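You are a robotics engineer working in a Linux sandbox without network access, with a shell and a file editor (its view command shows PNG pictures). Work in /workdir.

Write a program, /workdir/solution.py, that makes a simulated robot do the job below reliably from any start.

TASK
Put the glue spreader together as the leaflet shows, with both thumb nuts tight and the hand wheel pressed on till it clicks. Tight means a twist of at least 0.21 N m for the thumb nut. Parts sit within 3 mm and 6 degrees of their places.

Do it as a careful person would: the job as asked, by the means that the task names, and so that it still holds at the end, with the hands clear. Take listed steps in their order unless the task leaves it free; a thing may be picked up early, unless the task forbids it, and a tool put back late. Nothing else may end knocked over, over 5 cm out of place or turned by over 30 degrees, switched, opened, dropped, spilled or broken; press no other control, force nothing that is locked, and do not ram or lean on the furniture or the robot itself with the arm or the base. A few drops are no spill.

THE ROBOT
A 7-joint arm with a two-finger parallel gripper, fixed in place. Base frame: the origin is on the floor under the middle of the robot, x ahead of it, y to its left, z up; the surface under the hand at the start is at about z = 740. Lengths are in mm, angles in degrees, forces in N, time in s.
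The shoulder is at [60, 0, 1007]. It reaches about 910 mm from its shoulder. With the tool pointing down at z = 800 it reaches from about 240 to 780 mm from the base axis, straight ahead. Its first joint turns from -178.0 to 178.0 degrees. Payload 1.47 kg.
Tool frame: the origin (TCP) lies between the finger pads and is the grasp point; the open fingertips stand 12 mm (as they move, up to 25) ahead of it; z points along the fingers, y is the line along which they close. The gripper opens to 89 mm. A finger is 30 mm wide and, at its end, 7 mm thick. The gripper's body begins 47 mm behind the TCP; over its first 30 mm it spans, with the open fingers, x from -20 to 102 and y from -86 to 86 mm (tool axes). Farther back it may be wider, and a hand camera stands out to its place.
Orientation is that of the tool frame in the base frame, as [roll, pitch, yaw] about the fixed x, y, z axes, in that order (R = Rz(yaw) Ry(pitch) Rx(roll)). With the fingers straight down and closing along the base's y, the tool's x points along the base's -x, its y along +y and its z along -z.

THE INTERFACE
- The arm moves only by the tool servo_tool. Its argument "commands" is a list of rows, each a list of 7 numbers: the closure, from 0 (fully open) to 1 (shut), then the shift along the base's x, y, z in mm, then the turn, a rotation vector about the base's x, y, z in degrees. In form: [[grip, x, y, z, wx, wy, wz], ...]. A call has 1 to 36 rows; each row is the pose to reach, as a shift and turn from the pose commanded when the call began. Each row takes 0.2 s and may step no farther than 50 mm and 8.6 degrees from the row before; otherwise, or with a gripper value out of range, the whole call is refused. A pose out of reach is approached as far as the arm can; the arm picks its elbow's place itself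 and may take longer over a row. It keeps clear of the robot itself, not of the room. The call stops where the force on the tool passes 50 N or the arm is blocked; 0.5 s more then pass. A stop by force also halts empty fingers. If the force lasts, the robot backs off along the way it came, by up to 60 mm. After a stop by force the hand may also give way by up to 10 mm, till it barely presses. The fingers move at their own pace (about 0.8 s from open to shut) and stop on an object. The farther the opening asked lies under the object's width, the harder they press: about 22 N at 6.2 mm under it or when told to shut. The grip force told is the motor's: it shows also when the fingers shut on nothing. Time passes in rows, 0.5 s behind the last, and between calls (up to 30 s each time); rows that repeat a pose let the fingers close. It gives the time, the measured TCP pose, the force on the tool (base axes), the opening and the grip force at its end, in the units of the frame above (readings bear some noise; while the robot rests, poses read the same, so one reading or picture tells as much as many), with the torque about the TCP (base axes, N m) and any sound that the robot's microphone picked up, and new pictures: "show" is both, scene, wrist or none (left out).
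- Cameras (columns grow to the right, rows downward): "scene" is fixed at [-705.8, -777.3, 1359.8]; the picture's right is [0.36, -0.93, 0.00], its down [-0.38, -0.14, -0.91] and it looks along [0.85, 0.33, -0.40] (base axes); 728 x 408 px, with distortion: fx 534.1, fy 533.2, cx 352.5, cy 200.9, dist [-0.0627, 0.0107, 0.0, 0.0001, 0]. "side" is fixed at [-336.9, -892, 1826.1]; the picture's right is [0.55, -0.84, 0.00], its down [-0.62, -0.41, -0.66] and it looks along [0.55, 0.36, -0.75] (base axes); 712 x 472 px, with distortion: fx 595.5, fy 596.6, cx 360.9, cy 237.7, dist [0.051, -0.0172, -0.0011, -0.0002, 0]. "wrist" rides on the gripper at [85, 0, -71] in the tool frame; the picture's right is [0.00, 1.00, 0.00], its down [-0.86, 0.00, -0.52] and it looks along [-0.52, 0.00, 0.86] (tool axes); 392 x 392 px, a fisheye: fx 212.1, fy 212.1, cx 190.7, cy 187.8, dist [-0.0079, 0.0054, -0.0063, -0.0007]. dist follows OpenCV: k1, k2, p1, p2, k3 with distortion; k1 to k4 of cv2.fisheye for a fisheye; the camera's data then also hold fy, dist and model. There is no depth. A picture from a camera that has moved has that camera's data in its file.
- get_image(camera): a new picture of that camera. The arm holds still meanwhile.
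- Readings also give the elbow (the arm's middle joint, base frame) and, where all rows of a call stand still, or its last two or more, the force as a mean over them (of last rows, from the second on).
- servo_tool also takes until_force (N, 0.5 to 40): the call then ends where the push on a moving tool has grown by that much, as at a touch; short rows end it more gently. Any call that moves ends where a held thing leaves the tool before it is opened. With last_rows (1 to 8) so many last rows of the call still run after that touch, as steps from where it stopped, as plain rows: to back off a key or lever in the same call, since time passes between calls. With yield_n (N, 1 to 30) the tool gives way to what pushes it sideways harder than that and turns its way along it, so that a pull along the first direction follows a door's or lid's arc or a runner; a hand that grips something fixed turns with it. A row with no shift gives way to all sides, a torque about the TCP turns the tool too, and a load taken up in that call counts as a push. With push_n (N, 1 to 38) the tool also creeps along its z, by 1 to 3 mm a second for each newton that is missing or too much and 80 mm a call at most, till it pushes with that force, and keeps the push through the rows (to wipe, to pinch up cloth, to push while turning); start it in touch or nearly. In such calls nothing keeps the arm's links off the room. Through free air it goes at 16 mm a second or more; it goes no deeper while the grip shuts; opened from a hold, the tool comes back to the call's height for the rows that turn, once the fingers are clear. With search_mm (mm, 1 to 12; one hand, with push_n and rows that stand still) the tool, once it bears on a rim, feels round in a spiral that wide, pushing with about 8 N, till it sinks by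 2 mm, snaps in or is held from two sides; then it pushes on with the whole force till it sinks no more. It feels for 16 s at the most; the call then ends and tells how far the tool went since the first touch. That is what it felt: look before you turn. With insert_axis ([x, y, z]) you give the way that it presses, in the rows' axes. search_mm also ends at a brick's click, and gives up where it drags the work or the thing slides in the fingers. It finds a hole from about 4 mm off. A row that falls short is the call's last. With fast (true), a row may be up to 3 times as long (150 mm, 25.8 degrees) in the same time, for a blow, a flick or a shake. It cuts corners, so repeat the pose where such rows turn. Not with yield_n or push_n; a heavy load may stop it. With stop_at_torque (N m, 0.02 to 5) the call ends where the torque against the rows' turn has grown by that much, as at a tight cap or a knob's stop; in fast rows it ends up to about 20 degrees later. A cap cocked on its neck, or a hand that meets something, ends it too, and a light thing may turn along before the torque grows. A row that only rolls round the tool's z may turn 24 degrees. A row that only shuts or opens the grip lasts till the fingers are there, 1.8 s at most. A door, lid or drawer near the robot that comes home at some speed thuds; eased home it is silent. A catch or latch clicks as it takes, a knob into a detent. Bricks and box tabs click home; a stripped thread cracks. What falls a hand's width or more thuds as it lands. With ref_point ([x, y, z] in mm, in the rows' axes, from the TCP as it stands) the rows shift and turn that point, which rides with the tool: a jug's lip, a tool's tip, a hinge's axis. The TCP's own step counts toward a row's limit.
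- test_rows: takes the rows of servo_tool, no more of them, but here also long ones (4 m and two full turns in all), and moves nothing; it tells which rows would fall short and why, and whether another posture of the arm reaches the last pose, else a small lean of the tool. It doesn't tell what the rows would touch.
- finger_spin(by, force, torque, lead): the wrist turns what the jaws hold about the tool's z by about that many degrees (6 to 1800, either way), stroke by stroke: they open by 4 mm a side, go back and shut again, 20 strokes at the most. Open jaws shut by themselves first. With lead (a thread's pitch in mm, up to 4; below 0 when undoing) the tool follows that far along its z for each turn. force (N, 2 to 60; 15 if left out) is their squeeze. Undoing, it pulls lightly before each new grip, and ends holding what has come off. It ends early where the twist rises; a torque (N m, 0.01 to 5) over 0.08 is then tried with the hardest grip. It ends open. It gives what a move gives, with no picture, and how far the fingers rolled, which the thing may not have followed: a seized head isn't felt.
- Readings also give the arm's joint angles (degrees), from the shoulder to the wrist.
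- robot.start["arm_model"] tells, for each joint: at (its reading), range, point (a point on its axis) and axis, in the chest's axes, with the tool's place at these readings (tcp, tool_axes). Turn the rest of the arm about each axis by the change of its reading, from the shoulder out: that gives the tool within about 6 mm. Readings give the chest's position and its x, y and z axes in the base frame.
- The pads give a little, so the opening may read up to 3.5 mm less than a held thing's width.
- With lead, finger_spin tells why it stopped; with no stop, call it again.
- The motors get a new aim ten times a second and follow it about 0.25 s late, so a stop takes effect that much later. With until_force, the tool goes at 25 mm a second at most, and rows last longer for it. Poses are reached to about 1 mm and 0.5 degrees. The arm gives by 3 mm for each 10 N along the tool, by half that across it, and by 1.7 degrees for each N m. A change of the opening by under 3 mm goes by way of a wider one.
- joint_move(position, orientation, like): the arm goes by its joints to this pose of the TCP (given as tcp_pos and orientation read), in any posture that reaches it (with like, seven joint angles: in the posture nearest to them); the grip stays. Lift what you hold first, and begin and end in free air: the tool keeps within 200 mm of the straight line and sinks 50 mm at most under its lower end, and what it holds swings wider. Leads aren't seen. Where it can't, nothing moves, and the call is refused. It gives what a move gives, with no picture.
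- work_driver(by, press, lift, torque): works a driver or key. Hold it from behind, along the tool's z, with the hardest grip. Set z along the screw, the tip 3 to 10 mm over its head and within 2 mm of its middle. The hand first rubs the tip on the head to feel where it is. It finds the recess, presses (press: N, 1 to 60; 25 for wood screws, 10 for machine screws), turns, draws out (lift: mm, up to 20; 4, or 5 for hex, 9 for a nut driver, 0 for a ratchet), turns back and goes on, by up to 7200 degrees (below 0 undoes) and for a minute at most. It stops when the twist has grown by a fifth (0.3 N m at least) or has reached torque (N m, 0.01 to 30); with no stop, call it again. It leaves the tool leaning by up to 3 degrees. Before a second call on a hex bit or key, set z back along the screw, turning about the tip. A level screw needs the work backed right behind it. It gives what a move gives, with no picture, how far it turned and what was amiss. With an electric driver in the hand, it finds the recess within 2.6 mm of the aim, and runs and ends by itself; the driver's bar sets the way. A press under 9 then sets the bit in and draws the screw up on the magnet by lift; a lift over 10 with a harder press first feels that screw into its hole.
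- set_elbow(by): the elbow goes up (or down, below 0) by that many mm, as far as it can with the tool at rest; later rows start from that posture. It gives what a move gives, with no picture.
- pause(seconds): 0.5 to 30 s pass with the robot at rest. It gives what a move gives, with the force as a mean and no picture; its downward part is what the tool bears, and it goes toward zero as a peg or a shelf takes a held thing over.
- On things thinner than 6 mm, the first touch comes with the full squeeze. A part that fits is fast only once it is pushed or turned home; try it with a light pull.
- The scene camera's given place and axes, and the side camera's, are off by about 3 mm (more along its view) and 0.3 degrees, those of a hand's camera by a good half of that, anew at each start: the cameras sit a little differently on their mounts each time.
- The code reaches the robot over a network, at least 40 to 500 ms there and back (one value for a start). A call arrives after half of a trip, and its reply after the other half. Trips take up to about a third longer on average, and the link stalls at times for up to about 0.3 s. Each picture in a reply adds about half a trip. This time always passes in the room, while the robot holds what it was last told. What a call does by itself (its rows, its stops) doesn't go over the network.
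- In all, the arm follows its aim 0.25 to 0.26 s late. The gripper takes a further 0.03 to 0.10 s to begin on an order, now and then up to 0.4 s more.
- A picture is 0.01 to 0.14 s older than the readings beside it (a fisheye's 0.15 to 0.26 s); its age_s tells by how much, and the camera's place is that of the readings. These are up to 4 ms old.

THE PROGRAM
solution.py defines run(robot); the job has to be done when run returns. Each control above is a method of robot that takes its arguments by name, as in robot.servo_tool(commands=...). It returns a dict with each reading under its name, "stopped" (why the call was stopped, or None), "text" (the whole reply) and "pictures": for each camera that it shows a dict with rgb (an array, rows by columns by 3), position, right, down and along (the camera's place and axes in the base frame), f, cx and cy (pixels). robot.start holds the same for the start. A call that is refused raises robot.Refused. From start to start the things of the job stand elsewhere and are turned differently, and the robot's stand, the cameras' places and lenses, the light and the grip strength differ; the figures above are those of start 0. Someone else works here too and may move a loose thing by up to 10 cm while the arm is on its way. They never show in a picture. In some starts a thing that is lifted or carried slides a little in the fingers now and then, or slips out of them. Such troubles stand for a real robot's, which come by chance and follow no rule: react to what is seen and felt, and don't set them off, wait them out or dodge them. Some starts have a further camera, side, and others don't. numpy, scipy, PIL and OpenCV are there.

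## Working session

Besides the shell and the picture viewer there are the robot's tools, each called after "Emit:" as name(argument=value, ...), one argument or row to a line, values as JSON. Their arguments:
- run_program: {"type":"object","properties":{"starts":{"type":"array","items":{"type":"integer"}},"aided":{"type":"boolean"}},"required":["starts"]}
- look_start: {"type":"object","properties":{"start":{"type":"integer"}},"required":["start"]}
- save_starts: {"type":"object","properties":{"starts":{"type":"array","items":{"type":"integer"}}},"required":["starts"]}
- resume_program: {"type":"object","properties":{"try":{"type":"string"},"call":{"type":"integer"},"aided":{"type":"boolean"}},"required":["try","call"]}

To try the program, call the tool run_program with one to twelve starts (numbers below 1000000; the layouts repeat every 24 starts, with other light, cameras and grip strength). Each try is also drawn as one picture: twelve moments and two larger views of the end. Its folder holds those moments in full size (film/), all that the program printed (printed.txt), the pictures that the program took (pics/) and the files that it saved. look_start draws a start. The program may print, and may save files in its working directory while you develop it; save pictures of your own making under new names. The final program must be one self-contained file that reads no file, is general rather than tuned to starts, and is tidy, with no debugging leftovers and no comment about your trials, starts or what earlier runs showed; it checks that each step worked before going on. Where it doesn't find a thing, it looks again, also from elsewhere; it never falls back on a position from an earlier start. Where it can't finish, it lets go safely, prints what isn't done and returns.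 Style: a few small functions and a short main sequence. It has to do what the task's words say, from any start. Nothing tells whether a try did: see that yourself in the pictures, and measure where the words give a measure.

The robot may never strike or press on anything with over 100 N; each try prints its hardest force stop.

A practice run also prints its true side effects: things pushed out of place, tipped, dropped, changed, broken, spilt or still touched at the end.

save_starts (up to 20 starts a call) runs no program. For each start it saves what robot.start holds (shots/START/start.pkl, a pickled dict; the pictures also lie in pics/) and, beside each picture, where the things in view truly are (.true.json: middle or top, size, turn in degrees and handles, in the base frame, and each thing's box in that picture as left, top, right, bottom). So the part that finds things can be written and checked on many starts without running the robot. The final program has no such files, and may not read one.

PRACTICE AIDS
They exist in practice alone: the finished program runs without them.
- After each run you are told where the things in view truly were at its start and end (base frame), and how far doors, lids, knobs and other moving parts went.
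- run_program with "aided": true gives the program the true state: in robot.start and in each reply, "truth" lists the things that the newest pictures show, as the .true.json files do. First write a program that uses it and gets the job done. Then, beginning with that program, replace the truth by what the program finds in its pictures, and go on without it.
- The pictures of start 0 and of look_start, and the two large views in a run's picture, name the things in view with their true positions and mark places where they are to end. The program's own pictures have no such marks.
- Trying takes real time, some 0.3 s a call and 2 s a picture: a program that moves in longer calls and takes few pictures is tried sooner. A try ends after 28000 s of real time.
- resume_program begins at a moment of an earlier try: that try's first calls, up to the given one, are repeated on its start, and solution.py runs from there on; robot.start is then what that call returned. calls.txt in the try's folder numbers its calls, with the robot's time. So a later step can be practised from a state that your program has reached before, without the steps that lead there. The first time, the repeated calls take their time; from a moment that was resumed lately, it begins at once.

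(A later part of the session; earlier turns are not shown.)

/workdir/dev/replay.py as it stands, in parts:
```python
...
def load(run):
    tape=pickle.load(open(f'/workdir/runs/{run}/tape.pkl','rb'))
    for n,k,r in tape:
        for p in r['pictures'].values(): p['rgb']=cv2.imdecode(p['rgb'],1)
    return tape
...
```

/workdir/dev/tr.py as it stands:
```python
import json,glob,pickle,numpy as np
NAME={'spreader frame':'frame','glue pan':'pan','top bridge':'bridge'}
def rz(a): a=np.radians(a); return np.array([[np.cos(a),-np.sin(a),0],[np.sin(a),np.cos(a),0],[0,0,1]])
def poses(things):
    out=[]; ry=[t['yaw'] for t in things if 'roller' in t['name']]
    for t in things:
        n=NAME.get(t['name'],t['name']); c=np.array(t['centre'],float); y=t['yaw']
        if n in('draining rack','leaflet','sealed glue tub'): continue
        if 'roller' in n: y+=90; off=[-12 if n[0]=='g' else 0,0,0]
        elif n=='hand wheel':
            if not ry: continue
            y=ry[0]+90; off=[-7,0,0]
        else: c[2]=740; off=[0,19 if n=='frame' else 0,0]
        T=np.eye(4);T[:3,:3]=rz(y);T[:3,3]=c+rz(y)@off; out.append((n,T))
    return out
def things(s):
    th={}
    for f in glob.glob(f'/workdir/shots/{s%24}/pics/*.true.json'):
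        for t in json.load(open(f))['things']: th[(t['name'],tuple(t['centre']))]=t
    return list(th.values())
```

```bash
cd /workdir && cat src/60_cell.py src/70_plan.py src/80_job.py
```

```text
# ---------------------------------------------------------------- the work place

CLEAR = BENCH + STUD_TOP + 28  # height at which hand and load pass over everything but the leaflet
NEAR = 630  # radius within which they pass the leaflet
IN_RACK = {"rubber roller": (0, 0, 39), "grooved roller": (0, -80, 39), "hand wheel": (-7, 84, 47)}
COUNTS = {"pan": 1, "bridge": 1, "tall bearing": 2, "brass bearing": 2, "thumb nut": 2}
IN_FINGERS = np.array([1.5, 0.3, 3, 0.3, 4, 0.3])  # how far a held part may have shifted and turned, in tool axes
GRID = np.dstack([*np.mgrid[-300:1100:10, -1100:1100:10], np.full((140, 220), BENCH)])


class Thing:
    def __init__(self, name, T):
        self.name, self.shape, self.pose, self.fitted = name, PARTS[name].shape, T, False

    @property
    def middle(self):
        return apply(self.pose, self.shape.middle)


def yaws(period, step, height=0):
    return [pose(Z * (BENCH + height), Z * yaw) for yaw in range(0, period, step)]


def pulled_in(T, radius):
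    polar = to_polar(T)
    return shifted(T, -heading(polar[0]) * max(0, polar[1] - radius))


def above(T, load=None):
    """A tool pose raised till the hand and its load (corners in tool axes) are clear of the frame."""
    corners = hand_shape(21).corners if load is None else np.r_[hand_shape(21).corners, load]
    T = shifted(T, Z * max(0, CLEAR - apply(T, corners)[:, 2].min()))
    while spare_reach(T) < 10:
        T = pulled_in(T, to_polar(T)[1] - 4)
    return T


class Cell:
    """The arm, and what is known of the things round it."""

    def __init__(self, robot):
        self.arm, self.things, self.mount = Arm(robot), [], np.eye(4)
        self.frame = self.held = self.in_hand = self.bench_tint = self.bench = None

    def named(self, name):
        return [thing for thing in self.things if thing.name == name]

    def covers(self, but=None):
        return [(thing.shape, thing.pose) for thing in self.things if thing is not but]

    def load(self):
        return None if self.held is None else apply(self.in_hand, self.held.shape.corners)

    def travel(self, target):
        """Rise, swing over everything and stop above the target."""
        arm, end = self.arm, above(target, self.load())
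        start = above(arm.pose, self.load())
        for move, T in ((arm.line, start), (arm.line, pulled_in(start, NEAR)), (arm.swing, pulled_in(end, NEAR)), (arm.line, end)):
            if not np.allclose(T[:3], arm.pose[:3], atol=(0.03, 0.03, 0.03, 3)):
                self.expect_free(move(T))

    def expect_free(self, stopped):
        if stopped:
            raise Trouble(f"the arm was stopped: {stopped}")

    def look(self):
        view = View(self.arm.robot.get_image(camera="wrist")["pictures"]["wrist"], self.arm.pose, self.arm.width)
        view.eye = view.told @ self.mount
        if self.held:
            self.held.pose = self.arm.pose @ self.in_hand
        return view

    def look_from(self, T):
        self.travel(T)
        return self.look()

    def mask(self, view, name, but=None):
        """The patches of this part's colour, leaving out what the hand and known things hide."""
        shown, hidden = view.coloured(PARTS[name].colour, self.bench_tint), ~view.open
        for thing in self.things:
            if thing is not but and not (thing.name == "rack" and name in IN_RACK):
                alike = thing.name in ("leaflet", "rack") or PARTS[name].colour in ("pale", "dark", PARTS[thing.name].colour)
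                hidden = hidden | view.outline(thing.shape, thing.pose) & (alike | ~shown)
        gaps = np.ones((15, 15) if name == "leaflet" else (3, 3))
        _, patches, stats, centres = cv2.connectedComponentsWithStats(cv2.morphologyEx(np.uint8(shown), cv2.MORPH_CLOSE, gaps) & ~hidden)
        return Mask(np.where(hidden, -1, patches), stats[:, cv2.CC_STAT_AREA], centres)

    def map_bench(self, views):
        """Learn the bench's colour and where it lies."""
        tints = np.concatenate([view.tint[view.open] for view in views])
        self.bench_tint = np.median(tints[(tints[:, 0] > 0.2) & (abs(tints[:, 1] + 0.95) < 0.55)], 0)
        votes = sum(cv2.remap(np.float32(view.open * (view.coloured("wood", self.bench_tint) - 0.5)),
                              np.float32(view.project(GRID)), None, cv2.INTER_NEAREST) for view in views)
        patches, _ = cv2.findContours(cv2.erode(np.uint8(votes > 0), np.ones((5, 5))), cv2.RETR_EXTERNAL, cv2.CHAIN_APPROX_SIMPLE)
        columns, rows = cv2.convexHull(max(patches, key=cv2.contourArea))[:, 0].T
        self.bench = GRID[rows, columns, :2].astype(np.float32)

    def on_bench(self, point, margin=0):
        return cv2.pointPolygonTest(self.bench, tuple(map(float, point[:2])), True) > margin

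    def find(self, name, views, rests, count=1, least=0.15):
        """Search the views till so many things of this name are known."""
        if len(self.named(name)) < count:
            shape, masks = PARTS[name].shape, [self.mask(view, name) for view in views]
            reach = 200 if name == "leaflet" else 0
            allowed = lambda p: self.on_bench(p, -reach) and 150 < norm((p - SHOULDER)[:2]) < 950 + reach
            for score, T in search(views, masks, shape, rests, self.covers(), allowed):
                free = not any(collide(shape, T, *cover, -3) or norm(apply(T, shape.middle) - apply(cover[1], cover[0].middle)) < 12
                               for cover in self.covers())
                if score > least and free and self.on_bench(T[:3, 3]) and len(self.named(name)) < count:
                    self.things.append(Thing(name, T))
        return len(self.named(name)) == count

    def find_rack(self, views):
        """The red roller gives the rack's place; which way round it stands shows in the other roller."""
        if not self.named("rack") and self.find("rubber roller", views, yaws(180, 12, 39)):
            rubber, shape = self.named("rubber roller")[0], PARTS["grooved roller"].shape
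            masks = [self.mask(view, "grooved roller") for view in views]
            racks = [shifted(rubber.pose @ twin, -39 * Z) for twin in HALF_TURNS]
            rack = max(racks, key=lambda T: agreement(views, masks, shape, T @ pose(IN_RACK["grooved roller"])))
            self.things.remove(rubber)
            self.things += [Thing("rack", rack), *(Thing(name, rack @ pose(at)) for name, at in IN_RACK.items())]
            for thing in self.things[:-5:-1]:
                thing.pose, _ = fit(views, thing.shape, thing.pose, self.covers(thing))
        return bool(self.named("rack"))

    def take_stock(self, views):
        """Find whatever is not known yet; tells whether all is known now."""
        facing = round(to_polar(self.frame.pose)[0]) - 90
        self.find("leaflet", views, [pose(Z * BENCH, Z * (facing + turn)) for turn in range(-72, 73, 12)], least=0.1)
        return all([self.find_rack(views), *(self.find(name, views, yaws(*((36, 18) if "nut" in name else (180, 12))), count)
                                             for name, count in COUNTS.items())])

    def move_frame(self, T):
        for thing in [t for t in self.things if t.fitted]:
            thing.pose = T @ inv(self.frame.pose) @ thing.pose
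        self.frame.pose = T

    def measure_frame(self, view):
        T, match = fit([view], self.frame.shape, self.frame.pose, self.covers(self.frame), reaches=(2, 1.5))
        if match < 0.25:
            raise Trouble("the frame is not where it was")

    def measure(self, thing, view):
        T, match = fit([view], thing.shape, thing.pose, self.covers(thing), reaches=(7, 4, 3, 2, 1.5))
        if match * agreement([view], [self.mask(view, thing.name, thing)], thing.shape, T) < 0.12:
            raise Trouble(f"the {thing.name} is not where it was")
        thing.pose = T

    def measure_held(self, view):
        thing, axes = self.held, self.arm.pose[:3, :3]
        thing.pose, match = fit([view], thing.shape, thing.pose, (), IN_FINGERS, axes, (8, 5, 3, 2, 1.5))
        if match < 0.15:
            raise Trouble(f"the {thing.name} has shifted in the fingers")
        self.in_hand = inv(self.arm.pose) @ thing.pose


# ---------------------------------------------------------------- planning

Plan = namedtuple("Plan", "tool width goal")  # the tool in the part's axes, the part's width there, its last pose
ROOM_TO_GRIP, ROOM_TO_RELEASE = 12, 8


def backed_off(T, distance=45):
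    return T @ pose(-Z * distance)


def strain(T):
    """How awkward a tool pose is for the arm."""
    _, radius, _, *leans, roll = to_polar(T)
    spare = spare_reach(T)
    if spare < 8 or radius < 200:
        return np.inf
    return (norm(leans) / 20) ** 2 + (roll / 130) ** 4 + 8 / spare


def blocked(shape, poses, obstacles, margin):
    floor = min(apply(T, shape.corners)[:, 2].min() for T in poses)
    return floor < BENCH + min(margin, 1.5) or any(
        collide(shape, T, thing.shape, thing.pose, 18 if thing.name == "leaflet" else margin) for T in poses for thing in obstacles)


def trail(*poses):
    """Poses along straight moves."""
    return [between(a, b, s) for a, b in zip(poses, poses[1:])
            for s in np.linspace(0, 1, 2 + int(norm((b - a)[:3, 3]) / 14))]


def station_is_free(others, thing, at, tool, width, opening, way):
    """Whether the hand can come to a part at this pose, and leave with it along `way`."""
    T, part = at @ tool, Thing(thing.name, at)
    back, out = backed_off(T), shifted(T, way)
    if min(spare_reach(back), spare_reach(out)) < 6:
        return False
    shut, opened = hand_shape(round(width)), hand_shape(round(opening))
    if blocked(shut, [T], others, 1.5) or blocked(opened, [T], others, 2) or blocked(opened, trail(T, back), [part], 1):
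        return False
    empty, loaded = above(back), above(out, apply(inv(tool), thing.shape.corners))
    return not (blocked(opened, trail(T, back, empty, pulled_in(empty, NEAR)), others, 2)
                or blocked(shut, trail(T, out, loaded, pulled_in(loaded, NEAR)), others, 1.5)
                or blocked(thing.shape, [P @ inv(tool) for P in trail(out, loaded, pulled_in(loaded, NEAR))], others, 1))


def way_out(cell, thing):
    """The first move of a part that is taken up."""
    on_peg = thing.name == "hand wheel" and thing.middle[2] > BENCH + 40
    return 27 * thing.pose[:3, 0] if on_peg else 25 * Z


def plan_move(cell, thing, goals, way_in):
    """The easiest free grip that takes a thing to one of the goals, given as (pose, cost)."""
    others, part, options = [t for t in cell.things if t is not thing], PARTS[thing.name], []
    picks = {(g, t): strain(thing.pose @ twin @ grip.tool) for g, grip in enumerate(part.grips) for t, twin in enumerate(part.twins)}
    for k, (goal, cost) in enumerate(goals):
        places = [cost + grip.cost + strain(goal @ grip.tool) for grip in part.grips]
        options += [(pick + places[g], k, g, t) for (g, t), pick in picks.items()]

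    @functools.cache
    def can_pick(g, t):
        tool, width = part.twins[t] @ part.grips[g].tool, part.grips[g].width
        return station_is_free(others, thing, thing.pose, tool, width, width + ROOM_TO_GRIP, way_out(cell, thing))

    @functools.cache
    def can_place(k, g):
        tool, width, _ = part.grips[g]
        return station_is_free(others, thing, goals[k][0], tool, width, width + ROOM_TO_RELEASE, way_in(goals[k][0]))

    for _, k, g, t in sorted(option for option in options if option[0] < np.inf):
        if can_place(k, g) and can_pick(g, t):
            return Plan(part.twins[t] @ part.grips[g].tool, part.grips[g].width, goals[k][0] @ inv(part.twins[t]))
    return None


# ---------------------------------------------------------------- the job

Step = namedtuple("Step", "name seat entry drops", defaults=[(0,)])  # entry: from the seat to where the part is just clear
STEPS = [Step("pan", (0, 0, 12), (0, 0, 12)),
         *(Step("brass bearing", (s * POST_X, 0, 40), (0, 0, 102), (32, 38, 44)) for s in SIDES),
         Step("grooved roller", (0, 0, 58), (0, 0, 92)),
         *(Step("tall bearing", (s * POST_X, 0, 58), (0, 0, 84)) for s in SIDES),
         Step("rubber roller", (0, 0, 108), (0, 0, 42)),
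         Step("bridge", (0, 0, 115.5), (0, 0, 27)),
         *(Step("thumb nut", (s * POST_X, s * STUD_Y, 145.5), (0, 0, 16)) for s in SIDES),
         Step("hand wheel", (122, 0, 58), (23, 0, 0))]
SURVEY = [(-26, 430, 15), (-26, 560, 35), (4, 560, 35), (4, 430, 15), (34, 430, 15), (34, 560, 35)]


def look_round(cell, azimuth):
    return [cell.look_from(from_polar(azimuth + side, radius, 1020, 0, lean)) for side, radius, lean in SURVEY]


def find_frame(cell):
    start = to_polar(cell.arm.pose)[0]
    cell.arm.unwind(from_polar(start, 430, 1030, 0, 22))
    views = []
    for turn in (0, -35, 35, -70, 70):
        views.append(cell.look_from(from_polar(np.clip(start + turn, -100, 100), 430, 1030, 0, 22)))
        cell.map_bench(views)
        if cell.find("frame", views, yaws(360, 12), least=0.18):
            cell.frame = cell.things[0]
            return
    raise Trouble("the frame is not to be seen")


def survey(cell):
    find_frame(cell)
    frame = cell.frame
    azimuth, radius = to_polar(frame.pose)[:2]
    views = look_round(cell, azimuth)
    close = [cell.look_from(from_polar(azimuth, radius, CLEAR + 25, 0, 0, roll)) for roll in (130, 45, -45, -130)]
    cell.map_bench(views)
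    frame.pose, _ = fit(close, frame.shape, frame.pose, reaches=(9, 6))
    frame.pose, cell.mount = fit_mount(views + close, frame.shape, frame.pose, [])
    if not cell.take_stock(views):
        raise Trouble("some parts are not to be seen")


def pick(cell, thing, plan):
    arm = cell.arm
    cell.travel(backed_off(thing.pose @ plan.tool))
    cell.measure(thing, cell.look())
    arm.set_opening(plan.width + ROOM_TO_GRIP)
    cell.expect_free(arm.line(backed_off(thing.pose @ plan.tool)))
    cell.measure(thing, cell.look())
    cell.expect_free(arm.line(thing.pose @ plan.tool, 5, until_force=8))
    way, in_hand = way_out(cell, thing), inv(arm.pose) @ thing.pose
    arm.set_opening(0)
    if not -4.5 < arm.width - plan.width < 3:
        raise Trouble(f"the fingers did not close on the {thing.name}")
    cell.held, cell.in_hand = thing, shifted(in_hand, Y * (inv(plan.tool) - in_hand)[1, 3])
    cell.expect_free(arm.line(shifted(arm.pose, way), 5))
    cell.measure_held(cell.look())


def feel_in(cell, goal, outward, slack):
    """Push the held part to its goal; where it catches at the entry, draw back a little and try beside."""
    arm, across = cell.arm, np.linalg.svd([outward])[2][1:]
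    target = goal @ inv(cell.in_hand)
    left = lambda: outward @ (arm.pose - target)[:3, 3]
    entry = left()
    for radius, angle in [(0, 0), (0, 0), *itertools.product((0.7, 1.4, 2.1), (0, 180, 90, 270, 45, 225, 135, 315))]:
        beside = shifted(target, radius * heading(angle)[:2] @ across)
        arm.line(shifted(beside, outward * min(entry, left() + 2.5)))
        arm.line(shifted(beside, outward * max(0, entry - 12)), 1.2, until_force=5)
        if left() < max(slack, entry - 10):
            break
    else:
        raise Trouble(f"the {cell.held.name} does not go in")
    for _ in range(5):
        if left() < slack or not arm.line(shifted(arm.pose, -outward * left()), 2.5, until_force=8):
            break
    if left() > slack:
        raise Trouble(f"the {cell.held.name} sticks on its way in")


def release(cell, width):
    arm, thing = cell.arm, cell.held
    thing.pose, cell.held = arm.pose @ cell.in_hand, None
    arm.set_opening(width + ROOM_TO_RELEASE)
    cell.expect_free(arm.line(backed_off(arm.pose), 8))


def tighten(cell):
    for _ in range(6):
        reply = cell.arm.note(cell.arm.robot.finger_spin(by=1080, force=15, torque=0.3, lead=1.25))
        if reply["stopped"]:
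            break
    cell.arm.closure = 1 - cell.arm.width / FULL_OPENING


def press_on(cell, goal, outward):
    cell.arm.line(shifted(goal @ inv(cell.in_hand), -5 * outward), 0.7, until_force=30)


def fit_part(cell, step):
    frame, arm = cell.frame, cell.arm
    thing = min((t for t in cell.named(step.name) if not t.fitted), key=lambda t: norm((t.middle - SHOULDER)[:2]))
    entry = np.add(step.seat, step.entry)
    goals = [(frame.pose @ pose(step.seat + Z * drop), drop / 10) for drop in step.drops]
    plan = plan_move(cell, thing, goals, lambda goal: apply(frame.pose, entry) - goal[:3, 3])
    if not plan:
        raise Trouble(f"no grip for the {step.name}")
    goal = inv(frame.pose) @ plan.goal
    pick(cell, thing, plan)
    ready = lambda: frame.pose @ pose(entry, goal[:3, :3]) @ inv(cell.in_hand)
    cell.travel(ready())
    for high in (True, False):
        view = cell.look()
        cell.measure_held(view)
        if high:
            cell.measure_frame(view)
        cell.expect_free(arm.line(ready(), 12))
    outward = frame.pose[:3, :3] @ unit(np.array(step.entry))
    if step.name == "thumb nut":
        feel_in(cell, frame.pose @ goal, outward, 9.5)
        tighten(cell)
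    elif step.name == "hand wheel":
        feel_in(cell, frame.pose @ goal, outward, 12)
        press_on(cell, frame.pose @ goal, outward)
    else:
        feel_in(cell, frame.pose @ goal, outward, 2.5)
    release(cell, plan.width)
    thing.pose, thing.fitted = frame.pose @ pose(step.seat, goal[:3, :3]), True
    cell.measure_frame(cell.look())


def run(robot):
    cell = Cell(robot)
    survey(cell)
    for step in STEPS:
        fit_part(cell, step)
    cell.travel(cell.arm.pose)
```

```bash
cd /workdir && cat dev/hook.py dev/replay.py dev/lib.py dev/lay.py dev/t.py; ls runs | tail -30; grep -n -A12 "press_on" runs/015_start24/log.txt | cut -c1-260 | head -60
```

```text
# ======== development hook (not part of the final program)
import pickle as _pk, time as _tm, traceback as _tb
np.set_printoptions(suppress=True,precision=2,linewidth=200)
_LOG=open(globals().get('_LOGNAME','log.txt'),'w',buffering=1); _TAPE=[]
def dbg(*a): print(*a,file=_LOG)
def _pack(r):
    r=dict(r); r['pictures']={k:{**p,'rgb':cv2.imencode('.png',p['rgb'])[1]} for k,p in (r.get('pictures') or {}).items()}; return r
class _Rec:
    def __init__(s,r): s.r=r; s.start=r.start; s.Refused=r.Refused; _TAPE.append(('start',{},_pack(r.start)))
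    def __getattr__(s,n):
        def f(**k):
            r=getattr(s.r,n)(**k); _TAPE.append((n,k,_pack(r)))
            if n!='get_image':
                o={a:b for a,b in k.items() if a not in('commands','position','orientation','like')}
                extra=[l for l in r['text'].split('\n') if l.split(':')[0] not in('t','tcp_pos','orientation','contact_force','ft_torque','width','grip_force','joint angles','elbow','chest position','chest axes') and not l.startswith('joints allow')]; extra=[l.replace('the force on the tool changed by as much as was asked; the commanded pose now lies on the row\'s line, as far along as the tool got','TOUCH') for l in extra]
                c=k.get('commands')
                dbg(f"   #{len(_TAPE)-1} t={r['t']:.0f} {n[:5]}",(f"{len(c)}r g{c[-1][0]:.2f} d{np.round(c[-1][1:4],1).tolist()}" if c else ''),o or '','->',r['tcp_pos'],'F',r['contact_force'],'w',r['width'],*extra)
            else: dbg(f"   #{len(_TAPE)-1} picture")
            return r
        return f
_fit=fit
def fit(views,shape,T,*a,**k):
    U,m=_fit(views,shape,T,*a,**k)
    who=__import__('sys')._getframe(1).f_code.co_name
    if who!='search':
        D=inv(T)@U; n=[n for n,p in PARTS.items() if p.shape is shape]
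        dbg(f'  fit[{who}]',n,'match %.2f'%m,'moved',D[:3,3],rot_vector(D[:3,:3]),'at',U[:3,3],'%.1f'%bearing_of(U[:3,0]))
    return U,m
def _wrap(name,after=None):
    g=globals().get(name)
    if g is None: return
    def f(*a,**k):
        t=_tm.process_time(); dbg('>>',name,*[x if not isinstance(x,Thing) else x.name for x in a[1:] if isinstance(x,(Thing,Step,str,int,float))])
        r=g(*a,**k)
        if after: after(r,*a)
        if _tm.process_time()-t>3: dbg('<<',name,'%.1fs'%(_tm.process_time()-t))
        return r
    globals()[name]=f
def _plan(r,cell,thing,*a):
    if r: dbg('  plan tool',r.tool[:3,3],'x',r.tool[:3,0],'w',r.width,'pick',to_polar(thing.pose@r.tool).round(),'place',to_polar(r.goal@r.tool).round())
    else: dbg('  no plan')
def _stock(r,cell,*a):
    dbg('mount',cell.mount[:3,3],rot_vector(cell.mount[:3,:3]))
    for t in cell.things: dbg('  ',t.name,t.pose[:3,3].round(1),round(bearing_of(t.pose[:3,0]),1))
_wrap('plan_move',_plan); _wrap('survey',_stock)
for _n in('fit_part','pick','feel_in','release','tighten','press_on','park','recover','draw_frame','check_seat'): _wrap(_n)
_run=run
def run(robot):
    try: _run(_Rec(robot))
    except Exception: 
        dbg(_tb.format_exc()); print(_tb.format_exc()[-500:])
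    finally: _pk.dump(_TAPE,open(globals().get('_TAPENAME','tape.pkl'),'wb'))
import sys,glob,pickle,cv2,numpy as np
def load(run):
    tape=pickle.load(open(f'/workdir/runs/{run}/tape.pkl','rb'))
    for n,k,r in tape:
        for p in r['pictures'].values(): p['rgb']=cv2.imdecode(p['rgb'],1)
    return tape
class End(BaseException): pass
class Replay:
    class Refused(Exception): pass
    def __init__(s,tape,stop=None): s.tape=tape; s.start=tape[0][2]; s.i=0; s.stop=stop or len(tape)
    def __getattr__(s,n):
        def f(**k):
            s.i+=1
            if s.i>=s.stop or s.tape[s.i][0]!=n: raise End(f'tape ends at {s.i}')
            return s.tape[s.i][2]
        return f
if __name__=='__main__':
    _LOGNAME='/workdir/dev/replay.txt'; _TAPENAME='/dev/null'
    open('/workdir/dev/all.py','w').write(''.join(open(f).read() for f in sorted(glob.glob('/workdir/src/*.py'))+['/workdir/dev/hook.py']))
    exec(compile(open('/workdir/dev/all.py').read(),'/workdir/dev/all.py','exec'))
    try: run(Replay(load(sys.argv[1]),int(sys.argv[2]) if sys.argv[2:] else None))
    except End as e: print(e)
import sys,glob,pickle,os,time
sys.path.insert(0,'/workdir/dev')
exec(compile(''.join(open(f).read() for f in sorted(glob.glob('/workdir/src/*.py'))),'all','exec'))
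from mont import mont
import tr
np.set_printoptions(suppress=True,precision=2,linewidth=170)
def surveys():
    for d in sorted(glob.glob('/workdir/runs/01[01]_start*'),key=lambda d:int(d.split('start')[1])):
        s=int(d.split('start')[1]); st,sh=pickle.load(open(d+'/survey.pkl','rb')); yield s,st,sh
def overlay(view,items,k=2,covers=()):
    im=cv2.resize((view.light**(1/2.2)*255).astype(np.uint8),None,fx=k,fy=k,interpolation=cv2.INTER_CUBIC)
    for shape,T in items:
        pts=view.edges(shape,T,[c for c in list(items)+list(covers) if c[1] is not T],1.5)[0]
        for p in (view.project(pts)+.5)*k-.5: cv2.circle(im,tuple(int(round(x*8)) for x in p),4,(255,0,255),-1,cv2.LINE_AA,3)
    return im
exec(open('/workdir/dev/lib.py').read())
class R: pass
def layout(s):
    r=R(); r.start=pickle.load(open(f'/workdir/shots/{s}/start.pkl','rb')); cell=Cell(r); th=tr.things(s)
    cell.things=[Thing(n,T) for n,T in tr.poses(th)]
    cell.frame=cell.named('frame')[0]
    cell.things.append(Thing('rack',shifted(cell.named('rubber roller')[0].pose,-39*Z)))
    if os.path.exists(f'dev/cell{s}.pkl'):
        c=pickle.load(open(f'dev/cell{s}.pkl','rb')); cell.bench=c[-1]
        cell.things+=[Thing(n,T) for n,T in c[:-1] if n=='leaflet']
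    return cell
if __name__=='__main__' and 'lay' in sys.argv[0]:
  for s in map(int,sys.argv[1:]):
    cell=layout(s); frame=cell.frame; out=[]; t0=time.time()
    for step in STEPS:
        thing = min((t for t in cell.named(step.name) if not t.fitted), key=lambda t: norm((t.middle - SHOULDER)[:2]))
        entry = np.add(step.seat, step.entry)
        goals = [(frame.pose @ pose(step.seat + Z * drop), drop / 10) for drop in step.drops]
        way=lambda goal: apply(frame.pose, entry) - goal[:3, 3]
        plan = plan_move(cell, thing, goals, way)
        if not plan:
            others=[t for t in cell.things if t is not thing]; part=PARTS[thing.name]
            pk=any(strain(thing.pose@tw@g.tool)<np.inf and station_is_free(others,thing,thing.pose,tw@g.tool,g.width,g.width+12,way_out(cell,thing)) for g in part.grips for tw in part.twins)
            pl=any(strain(G@g.tool)<np.inf and station_is_free(others,thing,G,g.tool,g.width,g.width+8,way(G)) for g in part.grips for G,_ in goals)
            out.append('%s@%d[%s%s]'%(step.name[:4],to_polar(thing.pose)[1],'' if pk else 'NOPICK','' if pl else 'NOPLACE'))
        thing.pose,thing.fitted=frame.pose@pose(step.seat),True
    print(s,'L' if cell.named('leaflet') else '-','posts',[round(to_polar(frame.pose@pose((x,0,0)))[1]) for x in (90,-90)],*out,'%.0fs'%(time.time()-t0),flush=True)
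exec(open('/workdir/dev/lib.py').read())
sel=[int(a) for a in sys.argv[1:]]
class R: pass
LOG=[]; _s=search
def search(views,masks,shape,*a):
    f=_s(views,masks,shape,*a); n=[n for n,p in PARTS.items() if p.shape is shape][0]; u=[]
    for sc,T in f:
        if all(norm((T-U)[:3,3])>shape.radius*.7 for _,U in u): u.append((sc,T))
    LOG.append(n[:4]+':'+'/'.join('%.0f'%(100*sc) for sc,_ in u[:COUNTS.get(n,1)+1])); return f
for s,st,sh in surveys():
    if s not in sel: continue
    t0=time.time(); r=R(); r.start=st; cell=Cell(r)
    vs=[View(c,c['tool'],c['width']) for c in sh]
    cell.map_bench(vs); cell.find('frame',vs,yaws(360,12)); cell.frame=cell.things[0]
    ok=cell.take_stock(vs); truth=tr.poses(tr.things(s)); txt=[]
    for t in cell.things:
        tt=[U for m,U in truth if m==t.name]; T=t.pose
        if tt and 0: pass
        elif tt:
            U=min(tt,key=lambda U:norm((U-T)[:3,3])); per=36 if 'nut' in t.name else 360 if t.name in('frame','grooved roller','hand wheel') else 180
            e=(norm((U-T)[:3,3]),wrap(bearing_of(T[:3,0])-bearing_of(U[:3,0]),per)); txt+=['%s %.1f/%.1f'%(t.name[:4],*e)]*int(e[0]>5 or abs(e[1])>4 and per>36)
        else: txt.append('%s %s %.0f'%(t.name[:4],to_polar(T)[:2].round(),bearing_of(T[:3,0])))
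    txt.append('\n     '+' '.join(LOG)); LOG.clear()
    print(s,ok,'%.0fs'%(time.time()-t0),*txt,flush=True)
    pickle.dump([(t.name,t.pose) for t in cell.things]+[cell.bench],open(f'/workdir/dev/cell{s}.pkl','wb'))
009_start6
009_start7
009_start8
009_start9
010_start12
011_start0
011_start1
011_start11
011_start15
011_start16
011_start19
011_start2
011_start21
011_start22
011_start4
011_start6
011_start8
012_start5
013_start15
014_start15
015_start24
015_start26
015_start27
015_start28
015_start29
015_start33
015_start34
015_start37
015_start42
015_start43
448:>> press_on
449-   #283 t=912 servo 26r g1.00 d[11.2, 11.1, -0.1] {'until_force': 30} -> [348.6, -501.0, 806.4] F [-6.3, -5.2, -1.1] w 51.7
450->> release 56
451-   #284 t=914 servo 1r g0.28 d[0.0, 0.0, 0.0]  -> [348.8, -500.8, 806.5] F [0.7, -0.8, 0.2] w 63.3 mean force: [-0.22, -0.15, 0.12]
452-   #285 t=916 servo 9r g0.28 d[-17.1, -17.0, 40.8]  -> [336.4, -512.3, 847.2] F [0.6, 0.1, 0.1] w 63.3
453-   #286 picture
454-  fit[measure_frame] ['frame'] match 0.45 moved [ 0.88  0.07 -0.  ] [ 0.    0.   -0.15] at [ 445.01 -403.78  740.  ] -135.1
455-   #287 t=919 servo 8r g0.28 d[1.4, 1.8, 107.2]  -> [339.1, -511.9, 955.4] F [0.8, 0.4, -0.3] w 63.3
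```

View /workdir/start0/pics/000_side.png

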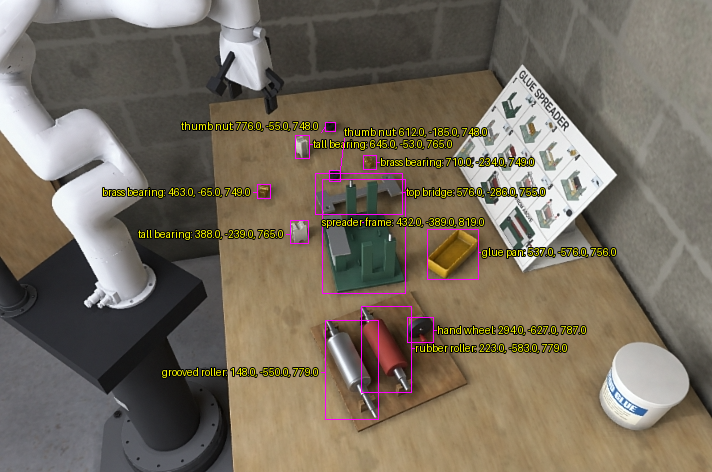

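```bash
cd /workdir && for r in 014_start15 015_start24; do echo == $r; grep -n -A42 "fit_part.*hand wheel" runs/$r/log.txt | cut -c1-230; done; cat runs/015_start24/printed.txt | head; ls runs/015_start24
```

```text
== 014_start15
416:>> fit_part Step(name='hand wheel', seat=(122, 0, 58), entry=(23, 0, 0), drops=(0,))
417->> plan_move hand wheel
418-  plan tool [11.97 -5.46  9.45] x [ 0.94  0.17 -0.3 ] w 56 pick [-25. 678. 796.  35.   2. -34.] place [-14. 581. 809.  20.  -2. -83.]
419->> pick hand wheel
420-   #252 t=670 servo 14r g0.59 d[-5.7, -364.0, -3.3]  -> [622.6, -284.8, 959.3] F [0.5, 0.1, -0.4] w 36.1
421-   #253 t=672 servo 5r g0.59 d[41.7, -20.9, -0.2]  -> [663.9, -304.5, 957.7] F [-0.4, 0.1, 0.1] w 36.1
422-   #254 picture
423-  fit[measure] ['hand wheel'] match 0.81 moved [ 0.16  0.13 -0.  ] [ 0.   -0.    0.26] at [ 676.52 -268.76  787.  ] -64.1
424-   #255 t=674 servo 1r g0.24 d[0.0, 0.0, 0.0]  -> [663.8, -304.2, 957.7] F [-0.4, 0.3, 0.5] w 67.9 mean force: [-0.06, -0.07, -0.05]
425-   #256 t=676 servo 9r g0.24 d[0.5, -0.3, -125.2]  -> [665.0, -304.0, 832.3] F [-0.1, -0.3, 0.4] w 67.9
426-   #257 picture
427-  fit[measure] ['hand wheel'] match 0.77 moved [ 0.65 -0.62 -0.  ] [-0.    0.   -0.28] at [ 676.24 -269.61  787.  ] -64.4
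428-   #258 t=680 servo 12r g0.24 d[11.9, 22.0, -36.5] {'until_force': 8} -> [676.5, -283.3, 797.2] F [0.2, 0.3, 0.3] w 67.9
429-   #259 t=682 servo 1r g1.00 d[0.0, 0.0, 0.0]  -> [676.4, -283.6, 797.9] F [-0.8, -0.2, 1.9] w 53.5 mean force: [-0.24, 0.06, 1.18]
430-   #260 t=684 servo 9r g1.00 d[11.6, -24.9, 1.0]  -> [687.0, -307.4, 796.9] F [-0.9, 0.8, -0.2] w 53.5
431-   #261 picture
432-  fit[measure_held] ['hand wheel'] match 0.72 moved [-0.52  0.9  -0.81] [ 0.01 -0.83 -0.48] at [ 687.49 -292.77  786.  ] -64.9
433-   #262 t=688 servo 10r g1.00 d[-15.2, 7.5, 166.3]  -> [672.7, -301.6, 964.3] F [0.5, -0.3, -0.9] w 53.5
434-   #263 t=690 servo 6r g1.00 d[-47.0, 23.3, -0.1]  -> [625.4, -277.0, 963.4] F [-0.1, 0.2, -0.3] w 53.5
435-   #264 t=692 servo 10r g1.00 d[-6.5, 108.2, 1.7]  -> [619.3, -169.2, 965.9] F [1.5, -0.1, -0.3] w 53.5
436-   #265 picture
437-  fit[measure_held] ['hand wheel'] match 0.72 moved [-0.22 -0.21 -0.1 ] [-0.02  0.17  0.13] at [ 621.25 -156.01  953.23] -97.5
438-  fit[measure_frame] ['frame'] match 0.68 moved [-4.19 -0.39  0.  ] [0.   0.   0.24] at [640.45  -8.11 740.  ] -97.3
439-   #266 t=697 servo 16r g1.00 d[1.0, 3.9, -155.0]  -> [620.0, -165.7, 810.8] F [-0.3, 0.0, -1.8] w 53.5
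440-   #267 picture
441-  fit[measure_held] ['hand wheel'] match 0.72 moved [ 0.22 -0.2   0.02] [-0.02  0.05  0.03] at [ 621.74 -152.68  798.27] -97.4
442-  fit[measure_frame] ['frame'] match 0.51 moved [-1.43 -1.85  0.  ] [0.   0.   1.57] at [638.8   -6.46 740.  ] -95.7
443-   #268 t=698 servo 1r g1.00 d[2.9, 1.5, -0.1]  -> [622.5, -164.1, 810.6] F [-0.8, 0.3, -0.3] w 53.5
444->> feel_in 12
445-   #269 t=699 servo 1r g1.00 d[0.1, -0.3, -0.0]  -> [622.5, -164.1, 811.0] F [-0.3, -0.5, -0.1] w 53.5
446-   #270 t=702 servo 14r g1.00 d[1.3, 11.9, -0.1] {'until_force': 5} -> [623.6, -160.7, 811.0] F [0.3, -0.2, -1.0] w 53.5 stopped in row 9: TOUCH
447-   #271 t=703 servo 1r g1.00 d[-0.6, -2.5, -0.5]  -> [623.7, -163.1, 809.8] F [-0.3, 0.0, -0.6] w 53.5
448-   #272 t=706 servo 13r g1.00 d[1.0, 10.9, 0.1] {'until_force': 5} -> [622.9, -161.1, 810.1] F [-1.0, -1.4, -0.8] w 53.5 stopped in row 10: TOUCH
449-   #273 t=706 servo 1r g1.00 d[-0.6, -2.5, 0.4]  -> [622.4, -162.8, 809.8] F [0.2, -0.5, -1.1] w 53.5
450-   #274 t=709 servo 13r g1.00 d[1.1, 11.3, 0.1] {'until_force': 5} -> [623.4, -161.1, 810.7] F [-0.1, -1.7, 0.8] w 53.5 stopped in row 9: TOUCH
451-   #275 t=710 servo 1r g1.00 d[0.3, -2.5, -0.2]  -> [624.0, -162.9, 810.2] F [-0.1, 0.0, -0.5] w 53.5
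452-   #276 t=712 servo 13r g1.00 d[1.1, 11.2, 0.1] {'until_force': 5} -> [623.2, -161.0, 810.8] F [-0.3, 0.0, 0.2] w 53.5 stopped in row 9: TOUCH
453-   #277 t=714 servo 1r g1.00 d[-0.2, -2.5, 0.4]  -> [624.3, -163.5, 811.5] F [0.3, -0.5, -0.8] w 53.5
454-   #278 t=716 servo 13r g1.00 d[0.9, 11.3, -0.1] {'until_force': 5} -> [623.5, -161.2, 810.7] F [0.6, -0.9, -0.1] w 53.5 stopped in row 9: TOUCH
455-   #279 t=717 servo 1r g1.00 d[-0.5, -2.5, -0.9]  -> [624.1, -163.2, 810.4] F [0.5, -0.6, -0.1] w 53.5
456-   #280 t=720 servo 13r g1.00 d[0.9, 11.4, -0.1] {'until_force': 5} -> [624.0, -161.1, 810.6] F [0.0, -0.7, -0.5] w 53.4 stopped in row 10: TOUCH
457-   #281 t=720 servo 1r g1.00 d[-1.5, -2.4, 0.4]  -> [621.9, -162.2, 809.8] F [-0.6, 1.0, -0.5] w 53.4
458-   #282 t=724 servo 13r g1.00 d[1.3, 11.1, 0.2] {'until_force': 5} -> [623.2, -152.2, 809.9] F [-0.9, 0.1, -0.1] w 53.4
== 015_start24
418:>> fit_part Step(name='hand wheel', seat=(122, 0, 58), entry=(23, 0, 0), drops=(0,))
419->> plan_move hand wheel
420-  plan tool [11.97 -3.73 10.26] x [ 0.94  0.12 -0.32] w 56 pick [-70. 670. 797.  28.   3. -48.] place [-60. 577. 809.  19.  -5. -75.]
421->> pick hand wheel
422-   #264 t=872 servo 19r g0.59 d[-244.7, -268.2, -8.2]  -> [254.5, -599.6, 957.1] F [-0.5, -0.3, 0.4] w 36.0
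423-   #265 t=874 servo 5r g0.59 d[12.3, -36.5, 0.2]  -> [267.4, -635.7, 957.3] F [0.4, -0.4, 0.6] w 36.0
424-   #266 picture
425-  fit[measure] ['hand wheel'] match 0.68 moved [-0.1  -0.38  0.  ] [ 0.   -0.   -0.37] at [ 297.53 -621.67  787.  ] -122.4
426-   #267 t=876 servo 1r g0.24 d[0.0, 0.0, 0.0]  -> [267.4, -635.5, 957.6] F [0.8, -0.1, 0.2] w 68.1 mean force: [-0.09, -0.09, 0.0]
427-   #268 t=878 servo 8r g0.24 d[-0.2, 0.5, -120.7]  -> [269.7, -634.6, 837.7] F [-0.5, 0.0, 0.5] w 68.1
428-   #269 picture
429-  fit[measure] ['hand wheel'] match 0.63 moved [ 0.34 -0.45  0.  ] [ 0.   -0.   -0.06] at [ 296.97 -621.71  787.  ] -122.5
430-   #270 t=882 servo 12r g0.24 d[19.4, 5.1, -39.9] {'until_force': 8} -> [286.1, -629.2, 797.3] F [0.0, 0.0, -0.1] w 68.1
431-   #271 t=884 servo 1r g1.00 d[0.0, 0.0, 0.0]  -> [286.5, -629.1, 797.6] F [0.7, 0.3, -0.4] w 51.7 mean force: [-0.07, -0.09, 0.27]
432-   #272 t=887 servo 9r g1.00 d[-15.0, -22.3, 0.3]  -> [272.4, -652.2, 796.8] F [-0.8, 0.3, -0.1] w 51.7
433-   #273 picture
434-  fit[measure_held] ['hand wheel'] match 0.60 moved [ 0.32 -0.35  1.03] [-0.02 -0.35 -0.16] at [ 281.81 -644.15  787.1 ] -122.6
435-   #274 t=890 servo 10r g1.00 d[0.3, -0.3, 165.3]  -> [272.3, -651.6, 961.9] F [-0.5, 0.4, -0.2] w 51.7
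436-   #275 t=892 servo 6r g1.00 d[-17.3, 53.0, 0.2]  -> [254.4, -599.5, 963.9] F [0.9, 0.1, 0.3] w 51.7
437-   #276 t=894 servo 7r g1.00 d[79.8, 85.0, 0.3]  -> [334.8, -514.4, 963.5] F [0.2, 0.0, 0.1] w 51.7
438-   #277 picture
439-  fit[measure_held] ['hand wheel'] match 0.51 moved [-1.07 -0.34  0.26] [-0.07 -3.18 -1.23] at [ 343.85 -505.09  953.59] -134.8
440-  fit[measure_frame] ['frame'] match 0.47 moved [-0.84 -0.24  0.  ] [ 0.  -0.  -0.2] at [ 446.   -402.34  740.  ] -135.1
441-   #278 t=899 servo 17r g1.00 d[-1.0, -1.3, -156.2]  -> [335.3, -514.5, 806.1] F [-0.5, 0.6, -1.4] w 51.7
442-   #279 picture
443-  fit[measure_held] ['hand wheel'] match 0.39 moved [ 0.39 -0.19  0.33] [-0.02 -2.9  -1.09] at [ 344.42 -505.05  797.32] -134.9
444-   #280 t=901 servo 1r g1.00 d[-0.3, -0.3, -0.9]  -> [333.9, -515.6, 805.4] F [-0.5, 0.1, -0.4] w 51.7
445->> feel_in 12
446-   #281 t=902 servo 1r g1.00 d[0.0, 0.1, 0.1]  -> [333.7, -515.2, 806.2] F [-0.5, 0.0, -0.9] w 51.7
447-   #282 t=906 servo 13r g1.00 d[8.5, 8.4, -0.0] {'until_force': 5} -> [342.2, -506.1, 806.3] F [0.2, 0.7, -2.4] w 51.7
448->> press_on
449-   #283 t=912 servo 26r g1.00 d[11.2, 11.1, -0.1] {'until_force': 30} -> [348.6, -501.0, 806.4] F [-6.3, -5.2, -1.1] w 51.7
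450->> release 56
451-   #284 t=914 servo 1r g0.28 d[0.0, 0.0, 0.0]  -> [348.8, -500.8, 806.5] F [0.7, -0.8, 0.2] w 63.3 mean force: [-0.22, -0.15, 0.12]
452-   #285 t=916 servo 9r g0.28 d[-17.1, -17.0, 40.8]  -> [336.4, -512.3, 847.2] F [0.6, 0.1, 0.1] w 63.3
453-   #286 picture
454-  fit[measure_frame] ['frame'] match 0.45 moved [ 0.88  0.07 -0.  ] [ 0.    0.   -0.15] at [ 445.01 -403.78  740.  ] -135.1
455-   #287 t=919 servo 8r g0.28 d[1.4, 1.8, 107.2]  -> [339.1, -511.9, 955.4] F [0.8, 0.4, -0.3] w 63.3
calls.txt
film
film.png
log.txt
pics
printed.txt
solution.py
tape.pkl
```

```bash
cd /workdir && tail -14 runs/014_start15/log.txt | cut -c1-250; grep -n -B3 -A22 "tighten" runs/015_start24/log.txt | cut -c1-330 | sed -n 1,75p; python3 - <<'E'
import sys; sys.path.insert(0,'dev')
from replay import load
t=load('015_start24'); print(t[283][2]['text']); print([k for k in t[283][2]])
E
```

```text
   #277 t=714 servo 1r g1.00 d[-0.2, -2.5, 0.4]  -> [624.3, -163.5, 811.5] F [0.3, -0.5, -0.8] w 53.5
   #278 t=716 servo 13r g1.00 d[0.9, 11.3, -0.1] {'until_force': 5} -> [623.5, -161.2, 810.7] F [0.6, -0.9, -0.1] w 53.5 stopped in row 9: TOUCH
   #279 t=717 servo 1r g1.00 d[-0.5, -2.5, -0.9]  -> [624.1, -163.2, 810.4] F [0.5, -0.6, -0.1] w 53.5
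   #280 t=720 servo 13r g1.00 d[0.9, 11.4, -0.1] {'until_force': 5} -> [624.0, -161.1, 810.6] F [0.0, -0.7, -0.5] w 53.4 stopped in row 10: TOUCH
   #281 t=720 servo 1r g1.00 d[-1.5, -2.4, 0.4]  -> [621.9, -162.2, 809.8] F [-0.6, 1.0, -0.5] w 53.4
   #282 t=724 servo 13r g1.00 d[1.3, 11.1, 0.2] {'until_force': 5} -> [623.2, -152.2, 809.9] F [-0.9, 0.1, -0.1] w 53.4
>> press_on
   #283 t=730 servo 27r g1.00 d[2.2, 16.2, -0.3] {'until_force': 30} -> [624.3, -144.5, 810.4] F [-0.9, -9.7, -1.9] w 53.4 heard: snap
>> release 56
   #284 t=732 servo 1r g0.28 d[0.0, 0.0, 0.0]  -> [624.2, -144.4, 810.3] F [0.0, -0.5, 0.1] w 63.8 mean force: [-0.04, -0.3, -0.27]
   #285 t=734 servo 9r g0.28 d[-2.7, -21.1, 42.0]  -> [623.8, -157.4, 852.3] F [0.2, 0.2, -0.1] w 63.8
   #286 picture
  fit[measure_frame] ['frame'] match 0.50 moved [1.37 1.04 0.  ] [ 0.    0.   -0.64] at [639.69  -7.92 740.  ] -96.4
   #287 t=737 servo 8r g0.28 d[1.1, 2.2, 101.3]  -> [623.6, -154.6, 953.9] F [0.4, -0.3, 0.6] w 63.8
365->> feel_in 9.5
366-   #229 t=488 servo 1r g1.00 d[0.2, 0.0, -0.0]  -> [398.7, -484.6, 930.5] F [0.0, -0.5, 0.1] w 29.5
367-   #230 t=490 servo 14r g1.00 d[0.2, 0.0, -12.1] {'until_force': 5} -> [399.9, -484.5, 923.0] F [1.2, -0.3, -0.3] w 29.5 stopped in row 10: TOUCH
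368:>> tighten
369-   #231 t=552 finge  {'by': 1080, 'force': 15, 'torque': 0.3, 'lead': 1.25} -> [400.1, -484.9, 918.9] F [-0.5, -1.0, 0.9] w 44.1 mean force: [-0.05, -0.16, -0.03] fingers rolled: 1060.0 strokes: 7
370-   #232 t=613 finge  {'by': 1080, 'force': 15, 'torque': 0.3, 'lead': 1.25} -> [399.6, -484.5, 915.5] F [-0.7, -0.8, 0.2] w 42.1 mean force: [0.01, 0.02, 0.09] fingers rolled: 890.0 strokes: 6
371-   #233 t=655 finge  {'by': 1080, 'force': 15, 'torque': 0.3, 'lead': 1.25} -> [400.4, -485.5, 915.9] F [0.0, 1.1, 0.7] w 42.1 mean force: [0.07, 0.17, 0.36] fingers rolled: 249.0 strokes: 5 stopped: the twist at the wrist rose to the torque asked for
372->> release 28.5
373-   #234 t=656 servo 1r g0.59 d[0.0, 0.0, 0.0]  -> [400.4, -485.5, 915.9] F [-0.7, -0.1, 0.3] w 36.1 mean force: [-0.02, 0.2, 0.07]
374-   #235 t=659 servo 9r g0.59 d[0.5, -1.3, 45.0]  -> [400.3, -487.0, 960.5] F [-0.4, 0.2, 0.5] w 36.1
375-   #236 picture
376-  fit[measure_frame] ['frame'] match 0.48 moved [-0.39 -0.36 -0.  ] [-0.   -0.    0.05] at [ 445.6  -402.58  740.  ] -134.9
377->> fit_part Step(name='thumb nut', seat=(-90.3, -25.0, 145.5), entry=(0, 0, 16), drops=(0,))
378->> plan_move thumb nut
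379-  plan tool [ 0.    2.75 30.56] x [ 0.    0.99 -0.14] w 28.5 pick [ -4. 717. 771.  -7.   3. 115.] place [-37. 541. 916.   1.  -8.  -8.]
380->> pick thumb nut
381-   #237 t=665 servo 23r g0.59 d[287.8, 444.9, -9.0]  -> [689.0, -41.1, 950.4] F [0.7, 0.5, 1.3] w 36.1
382-   #238 t=667 servo 6r g0.59 d[68.5, -4.7, 0.3]  -> [756.5, -46.2, 951.2] F [-0.7, 0.1, -0.8] w 36.1
383-   #239 picture
384-  fit[measure] ['thumb nut'] match 0.52 moved [-0.13  0.43  0.  ] [-0.   -0.    8.68] at [776.05 -55.6  740.  ] 29.1
385-   #240 t=669 servo 1r g0.54 d[0.0, 0.0, 0.0]  -> [756.5, -46.4, 950.3] F [0.3, -0.2, -0.8] w 40.1 mean force: [0.13, -0.05, 0.01]
386-   #241 t=672 servo 9r g0.54 d[14.7, -1.3, -136.3]  -> [772.0, -47.6, 816.1] F [-0.5, 0.0, 0.0] w 40.1
387-   #242 picture
388-  fit[measure] ['thumb nut'] match 0.51 moved [ 0.27 -0.6   0.  ] [-0.   -0.    5.51] at [776.58 -55.99 740.  ] 34.6
389-   #243 t=676 servo 13r g0.54 d[3.3, -6.0, -44.8] {'until_force': 8} -> [776.1, -53.3, 771.8] F [0.6, -0.6, -0.2] w 40.1
390-   #244 t=677 servo 1r g1.00 d[0.0, 0.0, 0.0]  -> [775.5, -53.6, 770.8] F [-0.2, 0.2, -0.3] w 29.8 mean force: [-0.36, -0.05, -0.16]
--
406-   #255 t=699 servo 14r g1.00 d[0.0, 0.0, -12.3] {'until_force': 5} -> [492.9, -322.8, 927.8] F [1.1, -0.7, 0.4] w 29.8 stopped in row 8: TOUCH
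407-   #256 t=700 servo 1r g1.00 d[-0.3, 0.3, 2.5]  -> [492.2, -321.8, 931.2] F [0.1, -0.1, -0.7] w 29.8
408-   #257 t=704 servo 14r g1.00 d[0.1, -0.1, -12.1] {'until_force': 5} -> [493.3, -323.3, 923.7] F [1.4, -2.5, 0.2] w 29.8 stopped in row 13: TOUCH
409:>> tighten
410-   #258 t=767 finge  {'by': 1080, 'force': 15, 'torque': 0.3, 'lead': 1.25} -> [493.3, -323.9, 924.6] F [-0.1, 0.6, 0.4] w 45.0 mean force: [0.23, -0.3, -0.07] fingers rolled: 1040.0 strokes: 7
411-   #259 t=827 finge  {'by': 1080, 'force': 15, 'torque': 0.3, 'lead': 1.25} -> [493.1, -324.7, 921.7] F [-0.3, 0.9, -0.3] w 42.4 mean force: [-0.31, -0.09, -0.04] fingers rolled: 900.0 strokes: 6
412-   #260 t=861 finge  {'by': 1080, 'force': 15, 'torque': 0.3, 'lead': 1.25} -> [494.8, -324.6, 921.9] F [0.4, -0.4, -0.2] w 41.9 mean force: [-0.01, 0.08, -0.17] fingers rolled: 223.0 strokes: 4 stopped: the twist at the wrist rose to the torque asked for
413->> release 28.5
414-   #261 t=862 servo 1r g0.59 d[0.0, 0.0, 0.0]  -> [494.8, -324.6, 921.9] F [-0.3, -0.7, -0.5] w 36.0 mean force: [-0.06, -0.2, -0.47]
415-   #262 t=865 servo 9r g0.59 d[5.6, -6.0, 44.2]  -> [500.9, -330.5, 965.9] F [0.2, 1.6, -0.1] w 36.0
416-   #263 picture
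417-  fit[measure_frame] ['frame'] match 0.44 moved [ 0.23  0.15 -0.  ] [0.   0.   0.02] at [ 445.52 -403.38  740.  ] -134.9
418->> fit_part Step(name='hand wheel', seat=(122, 0, 58), entry=(23, 0, 0), drops=(0,))
419->> plan_move hand wheel
420-  plan tool [11.97 -3.73 10.26] x [ 0.94  0.12 -0.32] w 56 pick [-70. 670. 797.  28.   3. -48.] place [-60. 577. 809.  19.  -5. -75.]
421->> pick hand wheel
422-   #264 t=872 servo 19r g0.59 d[-244.7, -268.2, -8.2]  -> [254.5, -599.6, 957.1] F [-0.5, -0.3, 0.4] w 36.0
423-   #265 t=874 servo 5r g0.59 d[12.3, -36.5, 0.2]  -> [267.4, -635.7, 957.3] F [0.4, -0.4, 0.6] w 36.0
424-   #266 picture
425-  fit[measure] ['hand wheel'] match 0.68 moved [-0.1  -0.38  0.  ] [ 0.   -0.   -0.37] at [ 297.53 -621.67  787.  ] -122.4
426-   #267 t=876 servo 1r g0.24 d[0.0, 0.0, 0.0]  -> [267.4, -635.5, 957.6] F [0.8, -0.1, 0.2] w 68.1 mean force: [-0.09, -0.09, 0.0]
427-   #268 t=878 servo 8r g0.24 d[-0.2, 0.5, -120.7]  -> [269.7, -634.6, 837.7] F [-0.5, 0.0, 0.5] w 68.1
428-   #269 picture
429-  fit[measure] ['hand wheel'] match 0.63 moved [ 0.34 -0.45  0.  ] [ 0.   -0.   -0.06] at [ 296.97 -621.71  787.  ] -122.5
430-   #270 t=882 servo 12r g0.24 d[19.4, 5.1, -39.9] {'until_force': 8} -> [286.1, -629.2, 797.3] F [0.0, 0.0, -0.1] w 68.1
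431-   #271 t=884 servo 1r g1.00 d[0.0, 0.0, 0.0]  -> [286.5, -629.1, 797.6] F [0.7, 0.3, -0.4] w 51.7 mean force: [-0.07, -0.09, 0.27]
t: 911.7
tcp_pos: [348.6, -501.0, 806.4]
orientation: [-179.8, 26.2, -135.3]
contact_force: [-6.3, -5.2, -1.1]
ft_torque: [-0.13, 0.14, -0.01]
width: 51.7
grip_force: 27.6
joint angles: [67.2, -61.0, -117.5, 89.1, -29.1, 65.6, 85.8]
elbow: [-0.8, -265.6, 1128.4]
joints allow a turn about the tool's z of: [120.0, -280.0]
chest position: [-0.0, -0.1, 1007.0]
chest axes: [[1.0, 0.0, 0.0001], [0.0, 1.0, 0.0001], [-0.0001, -0.0001, 1.0]]
['stopped', 'text', 't', 'tcp_pos', 'orientation', 'contact_force', 'ft_torque', 'width', 'grip_force', 'joint angles', 'elbow', "joints allow a turn about the tool's z of", 'chest position', 'chest axes', 'truth', 'pictures']
```

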